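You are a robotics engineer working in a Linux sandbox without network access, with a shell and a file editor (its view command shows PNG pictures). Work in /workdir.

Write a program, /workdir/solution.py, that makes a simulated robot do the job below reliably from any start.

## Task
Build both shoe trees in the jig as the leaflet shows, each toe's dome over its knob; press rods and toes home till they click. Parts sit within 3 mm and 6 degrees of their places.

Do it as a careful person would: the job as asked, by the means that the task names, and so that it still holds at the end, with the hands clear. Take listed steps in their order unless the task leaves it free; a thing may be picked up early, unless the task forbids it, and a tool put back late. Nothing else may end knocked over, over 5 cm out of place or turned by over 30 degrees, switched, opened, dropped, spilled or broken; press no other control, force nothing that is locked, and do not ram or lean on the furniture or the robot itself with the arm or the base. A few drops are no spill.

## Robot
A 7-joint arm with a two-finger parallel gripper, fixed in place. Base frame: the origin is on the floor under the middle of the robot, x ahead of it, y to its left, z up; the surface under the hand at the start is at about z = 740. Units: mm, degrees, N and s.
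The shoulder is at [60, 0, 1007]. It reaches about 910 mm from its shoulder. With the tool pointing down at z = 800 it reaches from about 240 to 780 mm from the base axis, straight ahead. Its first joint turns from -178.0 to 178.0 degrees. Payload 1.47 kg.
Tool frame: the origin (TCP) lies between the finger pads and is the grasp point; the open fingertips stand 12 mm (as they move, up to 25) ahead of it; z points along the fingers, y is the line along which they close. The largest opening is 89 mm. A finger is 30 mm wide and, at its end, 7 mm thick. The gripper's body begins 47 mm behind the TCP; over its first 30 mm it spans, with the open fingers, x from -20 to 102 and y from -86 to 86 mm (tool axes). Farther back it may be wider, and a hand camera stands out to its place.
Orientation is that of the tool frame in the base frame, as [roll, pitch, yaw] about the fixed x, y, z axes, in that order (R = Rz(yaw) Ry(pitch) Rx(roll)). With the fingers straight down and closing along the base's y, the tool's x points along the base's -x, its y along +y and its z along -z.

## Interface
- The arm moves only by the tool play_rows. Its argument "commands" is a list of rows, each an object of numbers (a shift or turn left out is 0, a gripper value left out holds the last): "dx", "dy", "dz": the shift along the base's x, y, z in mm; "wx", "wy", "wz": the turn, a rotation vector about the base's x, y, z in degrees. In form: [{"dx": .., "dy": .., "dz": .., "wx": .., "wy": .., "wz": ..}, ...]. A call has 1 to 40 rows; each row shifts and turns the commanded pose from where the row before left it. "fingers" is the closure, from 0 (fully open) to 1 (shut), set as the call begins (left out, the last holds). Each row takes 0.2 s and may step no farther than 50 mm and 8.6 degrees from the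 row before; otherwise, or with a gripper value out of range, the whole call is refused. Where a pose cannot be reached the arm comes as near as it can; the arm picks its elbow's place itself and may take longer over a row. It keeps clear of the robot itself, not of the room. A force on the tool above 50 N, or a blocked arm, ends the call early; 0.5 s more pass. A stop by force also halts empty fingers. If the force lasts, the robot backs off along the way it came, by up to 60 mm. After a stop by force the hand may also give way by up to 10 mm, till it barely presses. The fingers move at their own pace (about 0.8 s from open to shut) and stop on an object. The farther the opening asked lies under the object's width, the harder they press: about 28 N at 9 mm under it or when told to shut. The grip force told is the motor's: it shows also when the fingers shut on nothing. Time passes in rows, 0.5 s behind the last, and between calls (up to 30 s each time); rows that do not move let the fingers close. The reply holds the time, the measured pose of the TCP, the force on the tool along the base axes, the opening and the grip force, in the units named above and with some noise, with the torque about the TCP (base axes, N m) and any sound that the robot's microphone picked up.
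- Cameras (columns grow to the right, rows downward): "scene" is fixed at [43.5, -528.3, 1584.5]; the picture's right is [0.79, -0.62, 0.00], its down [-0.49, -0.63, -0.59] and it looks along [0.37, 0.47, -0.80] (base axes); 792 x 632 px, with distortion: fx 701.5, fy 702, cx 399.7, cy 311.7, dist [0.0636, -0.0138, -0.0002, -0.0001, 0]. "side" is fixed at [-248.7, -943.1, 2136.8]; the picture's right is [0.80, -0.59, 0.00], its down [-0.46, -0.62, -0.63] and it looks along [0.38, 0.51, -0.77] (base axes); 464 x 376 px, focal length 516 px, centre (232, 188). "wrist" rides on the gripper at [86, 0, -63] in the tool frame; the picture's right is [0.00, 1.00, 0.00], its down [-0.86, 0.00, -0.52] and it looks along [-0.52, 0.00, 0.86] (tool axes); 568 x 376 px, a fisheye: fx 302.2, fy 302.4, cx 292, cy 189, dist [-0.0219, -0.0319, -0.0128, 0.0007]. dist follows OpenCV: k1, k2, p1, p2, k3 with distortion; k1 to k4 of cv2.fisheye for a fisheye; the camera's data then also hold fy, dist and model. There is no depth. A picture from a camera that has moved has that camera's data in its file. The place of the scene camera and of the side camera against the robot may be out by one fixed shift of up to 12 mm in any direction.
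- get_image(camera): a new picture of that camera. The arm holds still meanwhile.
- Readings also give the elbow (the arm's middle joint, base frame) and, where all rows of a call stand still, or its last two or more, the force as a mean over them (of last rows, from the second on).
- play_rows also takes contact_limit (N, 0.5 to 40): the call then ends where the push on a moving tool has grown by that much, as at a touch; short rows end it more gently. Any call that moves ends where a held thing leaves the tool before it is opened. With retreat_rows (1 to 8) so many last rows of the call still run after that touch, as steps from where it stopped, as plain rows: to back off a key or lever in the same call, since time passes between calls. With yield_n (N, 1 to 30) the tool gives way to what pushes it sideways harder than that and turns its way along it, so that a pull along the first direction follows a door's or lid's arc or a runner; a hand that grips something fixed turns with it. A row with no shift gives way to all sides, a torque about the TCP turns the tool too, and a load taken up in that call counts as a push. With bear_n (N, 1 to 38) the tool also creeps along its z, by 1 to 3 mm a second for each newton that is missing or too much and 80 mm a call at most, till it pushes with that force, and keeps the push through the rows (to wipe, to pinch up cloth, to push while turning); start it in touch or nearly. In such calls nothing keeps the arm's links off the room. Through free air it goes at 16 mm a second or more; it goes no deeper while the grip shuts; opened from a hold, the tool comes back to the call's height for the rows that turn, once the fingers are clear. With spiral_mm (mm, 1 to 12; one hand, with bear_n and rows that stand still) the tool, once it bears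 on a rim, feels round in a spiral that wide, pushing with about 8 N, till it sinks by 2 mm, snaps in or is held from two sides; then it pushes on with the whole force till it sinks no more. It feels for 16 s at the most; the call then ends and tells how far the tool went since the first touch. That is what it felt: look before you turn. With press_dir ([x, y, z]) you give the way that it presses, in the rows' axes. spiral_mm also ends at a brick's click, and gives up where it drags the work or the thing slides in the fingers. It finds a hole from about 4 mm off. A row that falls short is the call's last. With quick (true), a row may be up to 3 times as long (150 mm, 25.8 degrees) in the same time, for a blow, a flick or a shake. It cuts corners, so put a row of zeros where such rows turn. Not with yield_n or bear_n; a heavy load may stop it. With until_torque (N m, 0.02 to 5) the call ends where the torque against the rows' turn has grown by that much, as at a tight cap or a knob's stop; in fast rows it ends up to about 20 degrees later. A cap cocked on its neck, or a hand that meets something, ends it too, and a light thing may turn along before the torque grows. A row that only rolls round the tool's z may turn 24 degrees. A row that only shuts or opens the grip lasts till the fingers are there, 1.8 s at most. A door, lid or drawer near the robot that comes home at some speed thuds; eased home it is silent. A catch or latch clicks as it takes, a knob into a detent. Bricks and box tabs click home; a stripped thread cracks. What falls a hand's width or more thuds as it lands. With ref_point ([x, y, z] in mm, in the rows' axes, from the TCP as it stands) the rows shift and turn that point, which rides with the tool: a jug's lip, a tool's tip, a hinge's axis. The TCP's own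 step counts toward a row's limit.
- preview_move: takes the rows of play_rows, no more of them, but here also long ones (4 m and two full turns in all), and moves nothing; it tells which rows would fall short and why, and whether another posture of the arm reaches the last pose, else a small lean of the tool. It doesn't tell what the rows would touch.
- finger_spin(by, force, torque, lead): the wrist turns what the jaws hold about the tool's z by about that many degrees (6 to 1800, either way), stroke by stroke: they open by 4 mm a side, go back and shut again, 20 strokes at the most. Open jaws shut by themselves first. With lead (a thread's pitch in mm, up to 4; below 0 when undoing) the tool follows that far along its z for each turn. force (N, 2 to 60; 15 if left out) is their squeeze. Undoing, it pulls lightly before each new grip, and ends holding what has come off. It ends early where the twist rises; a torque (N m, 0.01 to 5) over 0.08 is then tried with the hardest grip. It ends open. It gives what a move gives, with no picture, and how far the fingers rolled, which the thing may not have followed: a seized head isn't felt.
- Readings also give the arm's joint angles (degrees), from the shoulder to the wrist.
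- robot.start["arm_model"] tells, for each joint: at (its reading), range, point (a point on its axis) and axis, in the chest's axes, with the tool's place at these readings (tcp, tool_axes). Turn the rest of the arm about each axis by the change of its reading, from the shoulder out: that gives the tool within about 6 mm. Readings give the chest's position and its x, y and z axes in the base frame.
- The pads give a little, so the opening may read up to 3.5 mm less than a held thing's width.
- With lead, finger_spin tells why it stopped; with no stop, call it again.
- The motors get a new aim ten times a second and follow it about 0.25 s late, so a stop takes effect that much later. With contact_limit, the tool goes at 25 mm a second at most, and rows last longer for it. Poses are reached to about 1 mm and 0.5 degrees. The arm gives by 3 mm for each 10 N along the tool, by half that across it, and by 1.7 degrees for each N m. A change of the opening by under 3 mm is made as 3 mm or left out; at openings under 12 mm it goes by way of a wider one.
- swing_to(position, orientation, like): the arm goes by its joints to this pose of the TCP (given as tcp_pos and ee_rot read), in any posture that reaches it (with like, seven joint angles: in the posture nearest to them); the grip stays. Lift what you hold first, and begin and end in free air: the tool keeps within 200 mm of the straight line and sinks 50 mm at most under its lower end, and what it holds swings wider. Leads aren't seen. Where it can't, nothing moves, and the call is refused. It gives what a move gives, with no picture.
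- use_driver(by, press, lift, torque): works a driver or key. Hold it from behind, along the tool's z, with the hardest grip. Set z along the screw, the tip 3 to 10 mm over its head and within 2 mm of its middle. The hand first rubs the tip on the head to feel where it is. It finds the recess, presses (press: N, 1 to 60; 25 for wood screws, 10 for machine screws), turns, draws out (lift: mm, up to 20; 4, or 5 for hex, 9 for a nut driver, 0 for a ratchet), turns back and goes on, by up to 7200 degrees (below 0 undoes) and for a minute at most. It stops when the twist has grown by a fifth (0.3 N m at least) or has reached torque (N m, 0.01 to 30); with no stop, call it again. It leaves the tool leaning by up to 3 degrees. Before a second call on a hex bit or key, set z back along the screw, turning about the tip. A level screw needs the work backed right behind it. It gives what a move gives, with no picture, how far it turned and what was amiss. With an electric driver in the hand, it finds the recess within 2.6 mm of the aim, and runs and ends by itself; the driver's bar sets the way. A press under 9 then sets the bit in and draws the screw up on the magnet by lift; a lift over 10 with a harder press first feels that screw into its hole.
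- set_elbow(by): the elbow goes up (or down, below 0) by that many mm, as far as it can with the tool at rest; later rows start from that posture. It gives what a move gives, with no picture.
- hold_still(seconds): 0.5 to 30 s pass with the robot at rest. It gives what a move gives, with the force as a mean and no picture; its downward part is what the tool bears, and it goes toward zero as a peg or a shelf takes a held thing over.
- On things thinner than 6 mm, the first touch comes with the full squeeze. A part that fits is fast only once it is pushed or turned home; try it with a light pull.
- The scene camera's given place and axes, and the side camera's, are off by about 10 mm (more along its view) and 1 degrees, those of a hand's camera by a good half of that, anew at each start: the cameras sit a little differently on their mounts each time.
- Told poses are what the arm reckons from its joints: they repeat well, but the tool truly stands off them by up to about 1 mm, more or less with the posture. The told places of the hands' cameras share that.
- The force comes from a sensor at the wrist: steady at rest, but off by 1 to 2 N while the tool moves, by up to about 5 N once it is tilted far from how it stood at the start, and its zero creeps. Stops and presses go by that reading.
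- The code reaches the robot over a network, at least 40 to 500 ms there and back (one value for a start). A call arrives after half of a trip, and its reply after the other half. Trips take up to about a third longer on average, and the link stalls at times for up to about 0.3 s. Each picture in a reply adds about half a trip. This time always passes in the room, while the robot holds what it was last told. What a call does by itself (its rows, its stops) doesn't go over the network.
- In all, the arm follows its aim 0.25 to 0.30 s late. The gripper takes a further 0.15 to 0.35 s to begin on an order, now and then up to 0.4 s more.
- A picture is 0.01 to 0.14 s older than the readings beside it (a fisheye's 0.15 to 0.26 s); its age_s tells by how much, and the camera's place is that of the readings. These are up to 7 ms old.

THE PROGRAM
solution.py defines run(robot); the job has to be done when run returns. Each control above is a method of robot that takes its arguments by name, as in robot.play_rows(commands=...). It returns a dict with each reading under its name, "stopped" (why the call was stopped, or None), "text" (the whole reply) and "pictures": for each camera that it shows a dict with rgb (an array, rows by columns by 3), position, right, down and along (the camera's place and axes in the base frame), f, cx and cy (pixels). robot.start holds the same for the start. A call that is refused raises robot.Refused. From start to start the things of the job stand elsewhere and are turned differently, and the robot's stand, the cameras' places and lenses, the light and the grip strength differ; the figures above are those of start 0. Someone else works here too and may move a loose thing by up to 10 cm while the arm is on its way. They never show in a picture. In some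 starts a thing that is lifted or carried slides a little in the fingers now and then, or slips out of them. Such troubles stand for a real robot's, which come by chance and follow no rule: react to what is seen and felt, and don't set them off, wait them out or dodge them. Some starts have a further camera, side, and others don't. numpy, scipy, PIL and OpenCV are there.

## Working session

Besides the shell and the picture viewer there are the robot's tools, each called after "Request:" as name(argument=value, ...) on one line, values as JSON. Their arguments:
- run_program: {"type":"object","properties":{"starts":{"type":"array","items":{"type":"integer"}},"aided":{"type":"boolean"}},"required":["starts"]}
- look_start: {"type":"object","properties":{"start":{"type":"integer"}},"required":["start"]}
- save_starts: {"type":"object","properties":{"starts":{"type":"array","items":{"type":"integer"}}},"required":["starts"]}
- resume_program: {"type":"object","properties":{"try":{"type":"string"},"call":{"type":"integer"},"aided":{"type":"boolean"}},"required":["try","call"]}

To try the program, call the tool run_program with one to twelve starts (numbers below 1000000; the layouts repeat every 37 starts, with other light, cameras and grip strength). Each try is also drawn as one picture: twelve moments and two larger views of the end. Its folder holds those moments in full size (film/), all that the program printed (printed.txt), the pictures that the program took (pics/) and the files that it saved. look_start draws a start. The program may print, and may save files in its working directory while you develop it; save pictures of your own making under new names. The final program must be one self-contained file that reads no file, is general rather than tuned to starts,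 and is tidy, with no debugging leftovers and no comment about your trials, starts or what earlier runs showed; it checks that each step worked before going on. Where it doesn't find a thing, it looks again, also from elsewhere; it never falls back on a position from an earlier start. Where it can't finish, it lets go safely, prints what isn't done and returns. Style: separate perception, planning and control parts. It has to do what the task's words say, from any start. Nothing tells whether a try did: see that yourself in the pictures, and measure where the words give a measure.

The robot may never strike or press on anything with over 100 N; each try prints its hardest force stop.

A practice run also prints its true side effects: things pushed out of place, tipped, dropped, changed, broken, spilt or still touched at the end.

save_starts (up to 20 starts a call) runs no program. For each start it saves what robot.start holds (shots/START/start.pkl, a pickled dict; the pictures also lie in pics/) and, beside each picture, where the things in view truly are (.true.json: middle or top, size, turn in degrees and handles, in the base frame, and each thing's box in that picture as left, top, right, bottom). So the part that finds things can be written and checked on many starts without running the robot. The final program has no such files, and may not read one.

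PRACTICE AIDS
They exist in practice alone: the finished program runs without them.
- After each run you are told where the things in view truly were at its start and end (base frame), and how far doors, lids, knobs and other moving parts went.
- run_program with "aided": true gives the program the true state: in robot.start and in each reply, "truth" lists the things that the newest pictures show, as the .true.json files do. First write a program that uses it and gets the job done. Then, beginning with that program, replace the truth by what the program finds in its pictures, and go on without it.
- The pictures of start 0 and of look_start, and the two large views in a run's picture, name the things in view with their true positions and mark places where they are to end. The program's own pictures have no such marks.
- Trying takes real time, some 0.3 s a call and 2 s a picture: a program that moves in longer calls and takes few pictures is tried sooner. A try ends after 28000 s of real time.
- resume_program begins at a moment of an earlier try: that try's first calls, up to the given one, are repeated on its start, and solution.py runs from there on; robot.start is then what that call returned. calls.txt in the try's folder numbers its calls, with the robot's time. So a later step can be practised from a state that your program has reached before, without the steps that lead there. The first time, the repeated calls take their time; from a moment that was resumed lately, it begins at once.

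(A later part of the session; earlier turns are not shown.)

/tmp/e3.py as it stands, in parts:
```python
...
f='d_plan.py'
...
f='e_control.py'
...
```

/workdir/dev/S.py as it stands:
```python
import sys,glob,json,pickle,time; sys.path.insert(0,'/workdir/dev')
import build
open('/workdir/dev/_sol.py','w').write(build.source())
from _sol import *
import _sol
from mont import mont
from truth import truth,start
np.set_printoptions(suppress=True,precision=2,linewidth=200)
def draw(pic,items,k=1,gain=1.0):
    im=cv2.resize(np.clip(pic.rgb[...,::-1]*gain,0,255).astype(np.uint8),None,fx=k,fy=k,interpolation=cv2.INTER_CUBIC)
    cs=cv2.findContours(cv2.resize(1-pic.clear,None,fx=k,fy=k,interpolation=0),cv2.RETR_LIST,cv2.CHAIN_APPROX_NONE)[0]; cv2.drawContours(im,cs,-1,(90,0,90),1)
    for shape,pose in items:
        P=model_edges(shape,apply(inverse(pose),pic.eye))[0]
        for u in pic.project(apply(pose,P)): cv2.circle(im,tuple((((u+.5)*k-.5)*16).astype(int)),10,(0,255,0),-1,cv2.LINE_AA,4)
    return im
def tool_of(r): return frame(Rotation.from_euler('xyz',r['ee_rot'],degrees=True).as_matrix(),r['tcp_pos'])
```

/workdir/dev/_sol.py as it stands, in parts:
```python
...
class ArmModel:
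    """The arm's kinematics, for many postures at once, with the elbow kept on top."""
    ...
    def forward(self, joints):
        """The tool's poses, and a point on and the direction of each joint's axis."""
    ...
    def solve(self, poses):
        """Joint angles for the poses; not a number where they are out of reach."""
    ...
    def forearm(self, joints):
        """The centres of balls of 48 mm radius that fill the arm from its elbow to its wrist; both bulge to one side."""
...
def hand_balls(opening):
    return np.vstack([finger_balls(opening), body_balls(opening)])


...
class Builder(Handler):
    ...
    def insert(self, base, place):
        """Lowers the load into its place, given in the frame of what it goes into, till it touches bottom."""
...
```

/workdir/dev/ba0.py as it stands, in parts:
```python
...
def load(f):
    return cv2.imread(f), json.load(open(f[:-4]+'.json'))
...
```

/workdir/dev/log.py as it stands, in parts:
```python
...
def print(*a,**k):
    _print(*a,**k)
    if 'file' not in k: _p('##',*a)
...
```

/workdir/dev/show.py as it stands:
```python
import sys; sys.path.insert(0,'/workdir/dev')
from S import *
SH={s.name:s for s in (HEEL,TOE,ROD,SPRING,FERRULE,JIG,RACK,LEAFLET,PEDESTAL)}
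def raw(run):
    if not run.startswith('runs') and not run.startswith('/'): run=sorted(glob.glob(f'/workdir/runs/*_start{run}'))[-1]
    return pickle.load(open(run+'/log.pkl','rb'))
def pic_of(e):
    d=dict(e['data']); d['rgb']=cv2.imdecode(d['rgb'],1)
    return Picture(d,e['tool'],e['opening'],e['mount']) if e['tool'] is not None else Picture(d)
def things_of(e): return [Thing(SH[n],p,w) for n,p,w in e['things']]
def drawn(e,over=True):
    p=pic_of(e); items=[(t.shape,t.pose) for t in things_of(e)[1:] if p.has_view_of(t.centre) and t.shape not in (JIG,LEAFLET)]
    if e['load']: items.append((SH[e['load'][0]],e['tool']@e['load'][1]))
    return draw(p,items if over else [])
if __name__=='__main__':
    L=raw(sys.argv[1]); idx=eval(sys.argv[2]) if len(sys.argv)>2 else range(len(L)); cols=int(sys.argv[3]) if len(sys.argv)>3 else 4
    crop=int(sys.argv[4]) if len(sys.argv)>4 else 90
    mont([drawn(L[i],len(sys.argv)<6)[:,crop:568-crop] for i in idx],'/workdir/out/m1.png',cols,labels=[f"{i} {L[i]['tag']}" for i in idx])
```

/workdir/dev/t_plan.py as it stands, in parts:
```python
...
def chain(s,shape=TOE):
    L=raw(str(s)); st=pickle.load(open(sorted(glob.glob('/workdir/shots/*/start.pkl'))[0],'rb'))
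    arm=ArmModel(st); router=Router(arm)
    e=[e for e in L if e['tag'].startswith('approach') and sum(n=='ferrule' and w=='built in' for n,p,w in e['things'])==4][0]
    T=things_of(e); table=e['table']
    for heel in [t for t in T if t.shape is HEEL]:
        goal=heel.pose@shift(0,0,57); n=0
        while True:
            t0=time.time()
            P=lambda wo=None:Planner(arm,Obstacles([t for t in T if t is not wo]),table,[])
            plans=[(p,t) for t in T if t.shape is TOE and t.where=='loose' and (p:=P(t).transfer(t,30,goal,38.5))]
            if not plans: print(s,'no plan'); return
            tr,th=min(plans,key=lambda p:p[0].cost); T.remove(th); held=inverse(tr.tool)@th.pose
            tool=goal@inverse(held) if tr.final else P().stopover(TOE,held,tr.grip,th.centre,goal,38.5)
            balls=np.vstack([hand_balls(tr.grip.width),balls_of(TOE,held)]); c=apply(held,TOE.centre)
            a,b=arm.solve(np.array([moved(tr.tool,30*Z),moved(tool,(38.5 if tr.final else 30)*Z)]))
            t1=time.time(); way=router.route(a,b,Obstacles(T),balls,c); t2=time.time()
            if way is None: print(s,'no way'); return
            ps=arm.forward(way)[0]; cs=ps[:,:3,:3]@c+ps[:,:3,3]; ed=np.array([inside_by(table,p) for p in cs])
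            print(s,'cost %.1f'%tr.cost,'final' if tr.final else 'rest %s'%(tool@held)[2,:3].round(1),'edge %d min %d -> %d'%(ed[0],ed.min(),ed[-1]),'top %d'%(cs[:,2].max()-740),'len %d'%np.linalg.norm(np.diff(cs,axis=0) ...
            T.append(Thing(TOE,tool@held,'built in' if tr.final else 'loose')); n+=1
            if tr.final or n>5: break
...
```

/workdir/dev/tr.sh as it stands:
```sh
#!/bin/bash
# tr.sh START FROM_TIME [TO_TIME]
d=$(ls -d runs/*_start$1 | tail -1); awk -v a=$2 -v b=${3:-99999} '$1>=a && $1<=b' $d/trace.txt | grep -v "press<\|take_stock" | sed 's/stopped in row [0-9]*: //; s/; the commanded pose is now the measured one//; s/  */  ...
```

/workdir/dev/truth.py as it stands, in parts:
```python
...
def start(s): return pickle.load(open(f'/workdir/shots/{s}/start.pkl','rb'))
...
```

View /workdir/out/m1.png

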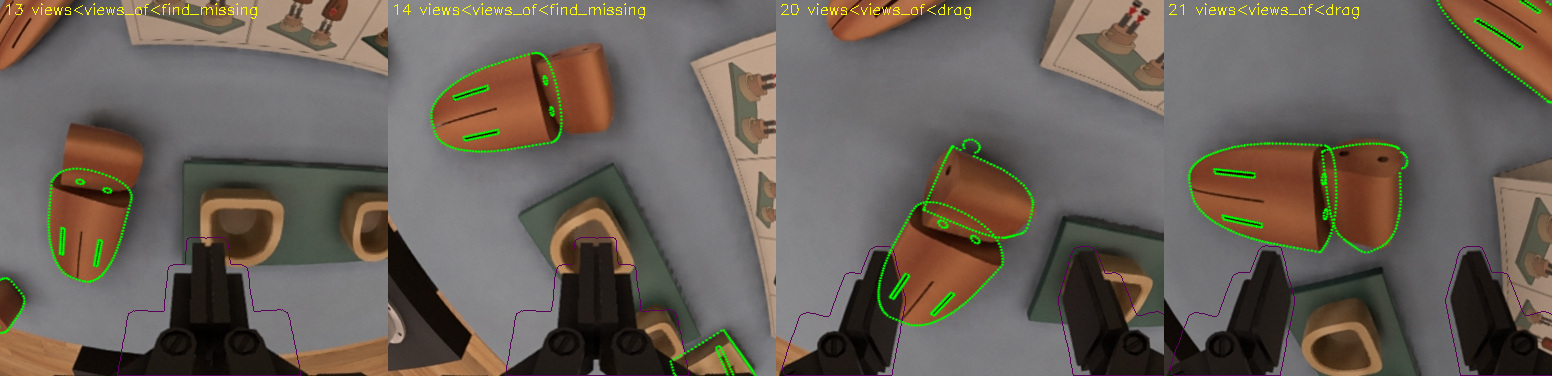

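```bash
cd /workdir; W=150 dev/tr.sh 54 5110 5230 | grep -v "truth-est\|inspect<\|explain\|LANDED\|!travel" | uniq | sed 's/the arm was blocked (arm near the robot.s body)/BLK/' | head -24; cat > /tmp/t6.py <<'EOF'
import sys; sys.path.insert(0,'/workdir/dev')
from show import *
st=pickle.load(open(sorted(glob.glob('/workdir/shots/*/start.pkl'))[0],'rb')); arm=ArmModel(st)
def selfgap(j,op):
    j=np.atleast_2d(j).astype(float); p=arm.forward(j)[0]; b=hand_balls(op); b=b[b[:,2]>-170]
    c=b[:,:3]@p[:,:3,:3].swapaxes(1,2)+p[:,None,:3,3]; f=arm.forearm(j)[:,:-1]
    d=np.linalg.norm(c[:,:,None]-f[:,None],axis=3)-b[None,:,3:]-48
    k=np.unravel_index(d[0].argmin(),d[0].shape); return d.min((1,2)),b[k[0]],k[1]
for j,op in (([109,66,-10,59,-39,107,137],88.8),([114,32,0,95,-73,75,118],76)):
    print(selfgap(j,op)); p,pts,ax=arm.forward(np.array([j],float)); print(p[0,:3,2],pts[0,[1,3,4,6]])
R=[]
for d in sorted(glob.glob('/workdir/runs/0[12]*/log.pkl'))[-24:]:
    for e in pickle.load(open(d,'rb')):
        if e['tool'] is not None: R.append(e['tool'])
J=arm.solve(np.array(R)); J=J[~np.isnan(J[:,0])]; print(len(J)); print(J[np.argsort(-J[:,5])[:6]].round()); print(J[np.argsort(-J[:,1])[:6]].round()); print(J[np.argsort(-J[:,0])[:6]].round()); m=J[:,0]>100; print(J[m][np.argsort(-J[m,1])[:4]].round())
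EOF
python3 /tmp/t6.py
```

```text
5112 #750 confirm<approach toe [ 0.4 -1.3 0.4 -0.4 -0.1 0.1 -0. ] 0.93 301
5119 #751 confirm<take toe [-0.3 0.2 -0. 0. 0. -0.1 -0.1] 0.57 216
5122 set_opening<grip [208.2 453.8 770.4] F [-1.9 -3.4 0.7] w 76.3 
5124 put_down [182.9 501.1 740. ] [0. 0. 1.] z [ 0.8 -0.5 -0.3]
5139 feel<put_down [171.6 507.6 796.4] F [-0.2 -1.6 -1.9] w 76.3 TOUCH 
5142 release<put_down [122.3 534.8 815.5] F [-1.2 -1.7 -1.7] w 88.8 BLK [109. 66. -10. 59. -39. 107. 137.]
5142 approach toe [185.3 499.2 803. ] cost 0.0 final True w 74 z [-0. -0. -1.]
5148 travel<approach [123.8 534.2 814.9] F [-0.6 -1.5 -2.1] w 88.8 BLK [109. 66. -10. 60. -39. 107. 137.]
5148 ## Trouble with a toe: the arm was held up on its way.
5150 feel<recover [123.7 534.4 816.3] F [-0.5 -2. -2.2] w 88.8 BLK [109. 66. -10. 60. -39. 107. 137.]
5150 travel<views [123.7 534.4 816.3] F [-0.5 -1.8 -2.1] w 88.8 BLK [109. 66. -10. 60. -39. 107. 137.]
5152 travel<views [123.7 534.5 816.6] F [-0.7 -2. -2.2] w 88.8 BLK [109. 66. -11. 60. -39. 107. 137.]
5152 travel<views [123.7 534.5 816.6] F [-0.4 -1.7 -2.1] w 88.8 BLK [109. 66. -11. 60. -39. 107. 137.]
5154 travel<views [123.7 534.6 816.6] F [-0.5 -1.8 -1.9] w 88.8 BLK [109. 66. -11. 60. -39. 107. 137.]
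5154 travel<views [123.7 534.6 816.6] F [-0.5 -1.7 -2.3] w 88.8 BLK [109. 66. -11. 60. -39. 107. 137.]
5156 travel<views [123.7 534.5 816.4] F [-0.7 -1.6 -2.2] w 88.8 BLK [109. 66. -11. 60. -39. 107. 137.]
5156 travel<views [123.7 534.6 816.7] F [-0.5 -1.7 -2.1] w 88.8 BLK [109. 66. -11. 60. -39. 107. 137.]
5158 travel<views [123.7 534.6 816.6] F [-0.5 -1.7 -2.2] w 88.8 BLK [109. 66. -11. 60. -39. 107. 137.]
5158 travel<views [123.7 534.5 816.5] F [-0.6 -2. -2.1] w 88.8 BLK [109. 66. -11. 60. -39. 107. 137.]
5206 approach toe [184.8 500.6 802.3] cost 1.0 final True w 76 z [ 0.4 -0.2 -0.9]
5219 #765 confirm<approach toe [ 0.3 -0.5 -0.2 0.1 -0.1 0. -0. ] 0.95 281
5226 #766 confirm<take toe [-0.3 0.1 0.2 -0. -0.4 0. 0.2] 0.97 324
5229 set_opening<grip [174.5 506.7 804.5] F [-0.7 -3.2 -1.2] w 76.0 
(array([36.94]), array([   0.,   50., -165.,   14.]), np.int64(0))
[ 0.81 -0.47 -0.34] [[  59.9     0.02 1007.  ]
 [ -25.65  275.96 1078.87]
 [ -89.41  596.14  949.43]
 [  -1.53  604.6   863.46]]
(array([28.9]), array([   0.,   50., -165.,   14.]), np.int64(0))
[ 0.83  0.41 -0.38] [[  59.9     0.02 1007.  ]
 [ -21.53  182.55 1227.63]
 [-151.86  475.04 1083.39]
 [-113.87  563.79 1006.81]]
3899
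[[ 30.  66.   0.  62. -43. 133. 147.]
 [-15.  46.   0.  47. -14. 129. -19.]
 [-15.  46.   0.  47. -14. 129. -19.]
 [ -7.  41.   0.  56.  -6. 128.  -8.]
 [  5.  40.   0.  58.   7. 127.   8.]
 [  5.  40.   0.  58.   7. 127.   8.]]
[[  88.   74.    0.   50.  -62.  125.  133.]
 [  82.   74.    0.   51.  -67.  119.  131.]
 [  88.   74.    0.   50.  -62.  125.  132.]
 [  78.   72.    0.   37.   30.   57.   90.]
 [  79.   70.    0.   51.  -30.   32. -119.]
 [  25.   69.    0.   48.    1.   40.   87.]]
[[114.  47.   0.  91. -81.  72. 136.]
 [112.  55.   0.  77. -67.  86. 134.]
 [109.  58.   0.  73. -69.  84. 131.]
 [108.  55.   0.  59. -32.  79. -62.]
 [106.  61.   0.  67. -70.  83. 128.]
 [106.  39.   0.  91. -47.  42. -75.]]
[[106.  61.   0.  67. -70.  83. 128.]
 [101.  60.   0.  69. -62.  93. 133.]
 [109.  58.   0.  73. -69.  84. 131.]
 [101.  58.   0.  73. -74.  78. 128.]]
```

```bash
cd /workdir && ls && wc -l src/*.py dev/*.py && cat src/a_base.py src/b_things.py
```

```text
dev
out
pics
runs
shots
solution.py
src
start0
    91 src/a_base.py
   184 src/b_things.py
   463 src/c_see.py
   467 src/d_plan.py
   131 src/e_control.py
   501 src/f_job.py
    16 dev/S.py
  1837 dev/_sol.py
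    35 dev/ba0.py
    15 dev/ba1.py
     6 dev/build.py
     6 dev/ed.py
    58 dev/fit1.py
    92 dev/lib.py
    70 dev/log.py
    13 dev/mont.py
    57 dev/shape.py
    18 dev/show.py
    12 dev/t_cal.py
    20 dev/t_find.py
    50 dev/t_jig.py
    27 dev/t_plan.py
    13 dev/t_shots.py
    14 dev/truth.py
    26 dev/x1.py
    29 dev/x2.py
   100 dev/x3.py
     8 dev/x_drag.py
    40 dev/x_drop.py
  4399 total
"""Builds a pair of shoe trees in their jig: heels, rods, springs, ferrules, toes.

Lengths are in mm, angles in degrees, forces in N. A pose is a 4 x 4 matrix in the base frame.
The parts of this file: geometry, the things' shapes, perception, planning, control, and last the job.
"""
import contextlib
import functools
import itertools
from dataclasses import dataclass, field

import cv2
import numpy as np
from scipy.ndimage import gaussian_filter1d
from scipy.spatial import ConvexHull
from scipy.spatial.transform import Rotation

# ======================================================================================
# Geometry
# ======================================================================================

X, Y, Z = np.eye(3)


def unit(v):
    v = np.asarray(v, float)
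    return v / (np.linalg.norm(v, axis=-1, keepdims=True) + 1e-12)


def wrap(angle):
    return (angle + 180.0) % 360.0 - 180.0


def frame(rotation=None, position=(0, 0, 0)):
    pose = np.eye(4)
    if rotation is not None:
        pose[:3, :3] = rotation
    pose[:3, 3] = position
    return pose


def shift(x=0.0, y=0.0, z=0.0):
    return frame(position=(x, y, z))


def turn(axis, angle=1.0):
    """The turn about an axis by its length times the angle."""
    return frame(cv2.Rodrigues(np.radians(np.asarray(axis, float) * angle))[0])


def nudge(step):
    """The pose made of a shift (first three numbers) and a rotation vector (last three)."""
    return shift(*step[:3]) @ turn(step[3:6])


def inverse(pose):
    return frame(pose[:3, :3].T, -pose[:3, :3].T @ pose[:3, 3])


def apply(pose, points):
    return np.asarray(points, float) @ pose[:3, :3].T + pose[:3, 3]


def moved(pose, by):
    return shift(*by) @ pose


def turned_about(pose, point, rotation_vector):
    return shift(*point) @ turn(rotation_vector) @ shift(*-np.asarray(point)) @ pose


def rotation_between(start, end):
    """The rotation vector, in base axes, that turns one pose's axes into the other's."""
    return Rotation.from_matrix(end[:3, :3] @ start[:3, :3].T).as_rotvec(degrees=True)


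def roll_pitch_yaw(pose):
    yaw = heading(pose[:, 0])
    rest = turn(Z, -yaw) @ pose
    return [float(heading(rest[1, 1:3] * (1, -1))), float(heading(rest[[0, 2], 0] * (1, -1))), float(yaw)]


def angle_between(a, b):
    return np.degrees(np.arccos(np.clip(unit(a) @ unit(b), -1, 1)))


def heading(vector):
    return np.degrees(np.arctan2(vector[1], vector[0]))


def distance(a, b):
    return np.linalg.norm(np.asarray(a, float) - b)


# ======================================================================================
# The things: their shapes, in their own frames
# ======================================================================================

TABLE_Z = 740.0
HOLE_X = 14.0                  # the two holes of a heel or toe lie this far to either side
SOCKET_X = 75.0                # likewise the two sockets of the jig
ROD_LENGTH, SPRING_LENGTH, FERRULE_LENGTH = 109.0, 45.0, 12.0
HEEL_HEIGHT = 70.0
RACK_HEIGHT = 28.0
RACK_PLACES = (-60.0, -20.0, 20.0, 60.0)
RACK_ROW = 24.0
PLATE_HEIGHT, RIM_HEIGHT = 15.0, 49.2
LEAFLET_WIDTH, LEAFLET_HEIGHT, LEAFLET_LEAN = 424.0, 305.0, 28.0


def d_section(half_width, flat, dome, z, widest=0.29, count=40):
    """A D-shaped outline at height z, flat towards -y and domed towards +y."""
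    t = np.arange(count) * 2 * np.pi / count
    power = np.where(np.sin(t) >= 0, 0.84, 0.41)
    x = np.sign(np.cos(t)) * np.abs(np.cos(t)) ** power
    y = widest + ((np.sin(t) >= 0) - widest) * np.abs(np.sin(t)) ** power
    return np.c_[half_width * x, flat + (dome - flat) * y, np.full(count, z)]


def circle(radius, z, count=20):
    t = np.arange(count) * 2 * np.pi / count
    return np.c_[radius * np.cos(t), radius * np.sin(t), np.full(count, z)]


def rectangle(half_x, half_y, z):
    return np.array([[half_x, half_y, z], [-half_x, half_y, z], [-half_x, -half_y, z], [half_x, -half_y, z]])


def lathe(*profile):
    return np.vstack([circle(radius, z) for radius, z in profile])


@dataclass
class Marking:
    """A closed outline on a face, seen only from the side that the face's normal points to."""
    corners: np.ndarray
    normal: np.ndarray
    cue: str


@dataclass(eq=False)
class Shape:
    """What is known of a kind of thing: convex solids and markings to see, boxes to keep clear of."""
    name: str
    solids: list
    boxes: list
    markings: list = field(default_factory=list)
    colours: tuple = ()
    rests: dict = field(default_factory=dict)        # the ways it rests on a table; the first three are steady
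    round: bool = False
    rocking: float = 0.1       # by so many degrees it may be tilted from a way to rest
    toppled: float = 1.0       # the odds that it rests otherwise than upright

    def __post_init__(self):
        self.points = np.vstack([points for points, _ in self.solids])
        self.centre = (self.solids[0][0].min(0) + self.solids[0][0].max(0)) / 2
        self.radius = np.linalg.norm(self.points - self.centre, axis=1).max()
        self.area = 0.8 * np.prod(np.sort(np.ptp(self.points, axis=0))[1:])

    def freedom(self, pose):
        """How far a thing that rests about so may be shifted along, and turned about, the base's axes."""
        upright = abs(pose[2, 2]) > 0.95
        tilt = 0.1 if upright else self.rocking
        return 30, 30, 0.3 if upright or self.round else 0.8, tilt, tilt, 0.01 if upright and self.round else 30

    def resting(self, rest, x, y, yaw):
        """The pose in which the thing rests on the table with its centre over (x, y)."""
        pose = turn(Z, yaw) @ self.rests[rest] @ shift(*-self.centre)
        return moved(pose, (x, y, TABLE_Z - apply(pose, self.points)[:, 2].min()))

    def settled(self, pose):
        """The pose that the thing comes to rest in when it is let go on the table about so."""
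        ups = [rest[2, :3] for rest in self.rests.values()]
        if self.round:
            ups = [unit(pose[2, :3] * (Z if abs(pose[2, 2]) > 0.7 else X + Y))]
        up = pose[:3, :3] @ max(ups, key=lambda up: pose[2, :3] @ up)
        pose = turned_about(pose, apply(pose, self.centre), unit(np.cross(up, Z)) * angle_between(up, Z))
        return moved(pose, (TABLE_Z - apply(pose, self.points)[:, 2].min()) * Z)


def holes(z, normal):
    return [Marking(circle(3.75, z, 16) + side * HOLE_X * X, normal, 'dark') for side in (-1, 1)]


def make_heel():
    """Origin between the holes on top, +y towards the knob."""
    levels = ((-70, 17.8, -15.5, 15.8), (-66, 21.0, -18.3, 18.7), (-60, 23.6, -19.8, 21.8), (-50, 25.8, -20.7, 24.4),
              (-40, 26.9, -21.0, 25.9), (0, 27.0, -21.0, 26.0))
    body = np.vstack([d_section(half, flat, dome, z) for z, half, flat, dome in levels])
    knob = apply(shift(z=-14) @ turn(X, -90), lathe((2.8, 30.5), (6.5, 35.0), (6.5, 37.5), (4.5, 39.5)))
    rests = {'upright': np.eye(4), 'upside down': turn(X, 180), 'on its flat': turn(X, 90)}
    rests.update({f'rolled by {roll}': turn(X, -90) @ turn(Z, roll) for roll in (-82, -60, 60, 82)})
    return Shape('heel', [(body, 'wood'), (knob, 'brass')], [((-27, -21, -70), (27, 26, 0)), ((-7, 26, -21), (7, 40, -7))],
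                 holes(0, Z), ('wood', 'brass'), rests, rocking=4.0)


def make_toe():
    """Origin between the holes in its foot, +y towards the dome, +z towards the tip."""
    levels = ((0, 38.9, -20.8, 25.9), (30, 38.9, -20.9, 25.6), (45, 38.9, -20.8, 23.3), (60, 37.9, -20.7, 20.0),
              (75, 35.9, -20.4, 16.2), (90, 32.4, -19.8, 12.2), (100, 29.3, -19.2, 9.2), (110, 24.6, -18.4, 5.8),
              (117, 19.9, -17.3, 2.7), (122, 14.8, -16.1, -0.3), (125, 9.6, -14.1, -3.4), (126, 6.8, -13.0, -5.4))
    body = np.vstack([d_section(half, flat, dome, z) for z, half, flat, dome in levels])

    def slot(x, y_low, y_high, normal):
        corners = [[x - 1.75, y_low, 45], [x + 1.75, y_low, 45], [x + 1.75, y_high, 85], [x - 1.75, y_high, 85]]
        return Marking(np.array(corners), unit(normal), 'dark')

    slots = [slot(x, -20.6, -19.5, -Y) for x in (-20, 20)]
    slots += [slot(x, 19.6, 9.2, (x / 45, 1, 0.26)) for x in (-20, 20)]
    return Shape('toe', [(body, 'wood')], [((-39, -21, 0), (39, 26, 70)), ((-36, -21, 70), (36, 17, 126))],
                 holes(0, -Z) + slots, ('wood',),
                 {'upright': np.eye(4), 'on its dome': turn(X, -103.5), 'on its sole': turn(X, 90)}, rocking=2.0)


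def make_round(name, radius, length, bevel, cue, colours, toppled=1.0):
    """A turned part: origin in the middle, z along its axis."""
    half = length / 2
    body = lathe((radius - bevel, -half), (radius, bevel - half), (radius, half - bevel), (radius - bevel, half))
    return Shape(name, [(body, cue)], [((-radius, -radius, -half), (radius, radius, half))], [], colours,
                 {'upright': np.eye(4), 'lying': turn(X, 90)}, round=True, toppled=toppled)


def make_jig():
    """Origin on the table under its middle, +y towards the sockets' round sides."""
    plate = np.vstack([rectangle(129.6, 54.6, z) for z in (0, PLATE_HEIGHT)])
    sockets = [np.vstack([d_section(37, -31, 36.1, z, 0.36) for z in (PLATE_HEIGHT, RIM_HEIGHT)]) + x * X
               for x in (-SOCKET_X, SOCKET_X)]
    return Shape('jig', [(plate, 'green')] + [(socket, 'beige') for socket in sockets],
                 [(solid.min(0), solid.max(0)) for solid in (plate, *sockets)])


def make_rack():
    """Origin on the table under its middle, the springs' row towards +y."""
    block = np.vstack([rectangle(85, 45, z) for z in (0, RACK_HEIGHT)])
    return Shape('rack', [(block, 'beige')], [((-85, -45, 0), (85, 45, RACK_HEIGHT))], [], ('beige',),
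                 {'upright': np.eye(4)})


def make_leaflet():
    """Origin in the middle of its lower edge, z up along its face, +y out of its face."""
    half = LEAFLET_WIDTH / 2
    board = np.vstack([rectangle(half, 0.5, z) for z in (0, LEAFLET_HEIGHT)])
    return Shape('leaflet', [(board, 'paper')], [((-half - 5, -200, -5), (half + 5, 3, LEAFLET_HEIGHT + 10))])


HEEL, TOE, JIG, RACK, LEAFLET = make_heel(), make_toe(), make_jig(), make_rack(), make_leaflet()
ROD = make_round('rod', 3.5, ROD_LENGTH, 1.5, 'brass', ('brass',))
SPRING = make_round('spring', 6.8, SPRING_LENGTH, 0.5, 'any', ('grey', 'dark'))
FERRULE = make_round('ferrule', 8.0, FERRULE_LENGTH, 0.6, 'dark', ('dark', 'grey'), toppled=0.8)
PEDESTAL = Shape('pedestal', [(rectangle(1, 1, 0), 'any')], [((-150, -90, -600), (85, 90, 60))])


@dataclass(eq=False)
class Thing:
    shape: Shape
    pose: np.ndarray
    where: str = 'loose'       # or 'racked', 'built in', 'fixed'

    @property
    def centre(self):
        return apply(self.pose, self.shape.centre)

    @property
    def solids(self):
        return [apply(self.pose, points) for points, _ in self.shape.solids]

    def top_over(self, point):
        """The point of the thing's upper side that lies over a point."""
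        faces = ConvexHull(self.solids[0]).equations
        faces = faces[faces[:, 2] > 0.01]
        return np.r_[point[:2], (-(faces[:, :2] @ point[:2] + faces[:, 3]) / faces[:, 2]).min()]

    @property
    def boxes(self):
        """Each box as the pose of its middle and its half sizes."""
        return [(self.pose @ shift(*np.add(low, high) / 2), np.subtract(high, low) / 2) for low, high in self.shape.boxes]
```

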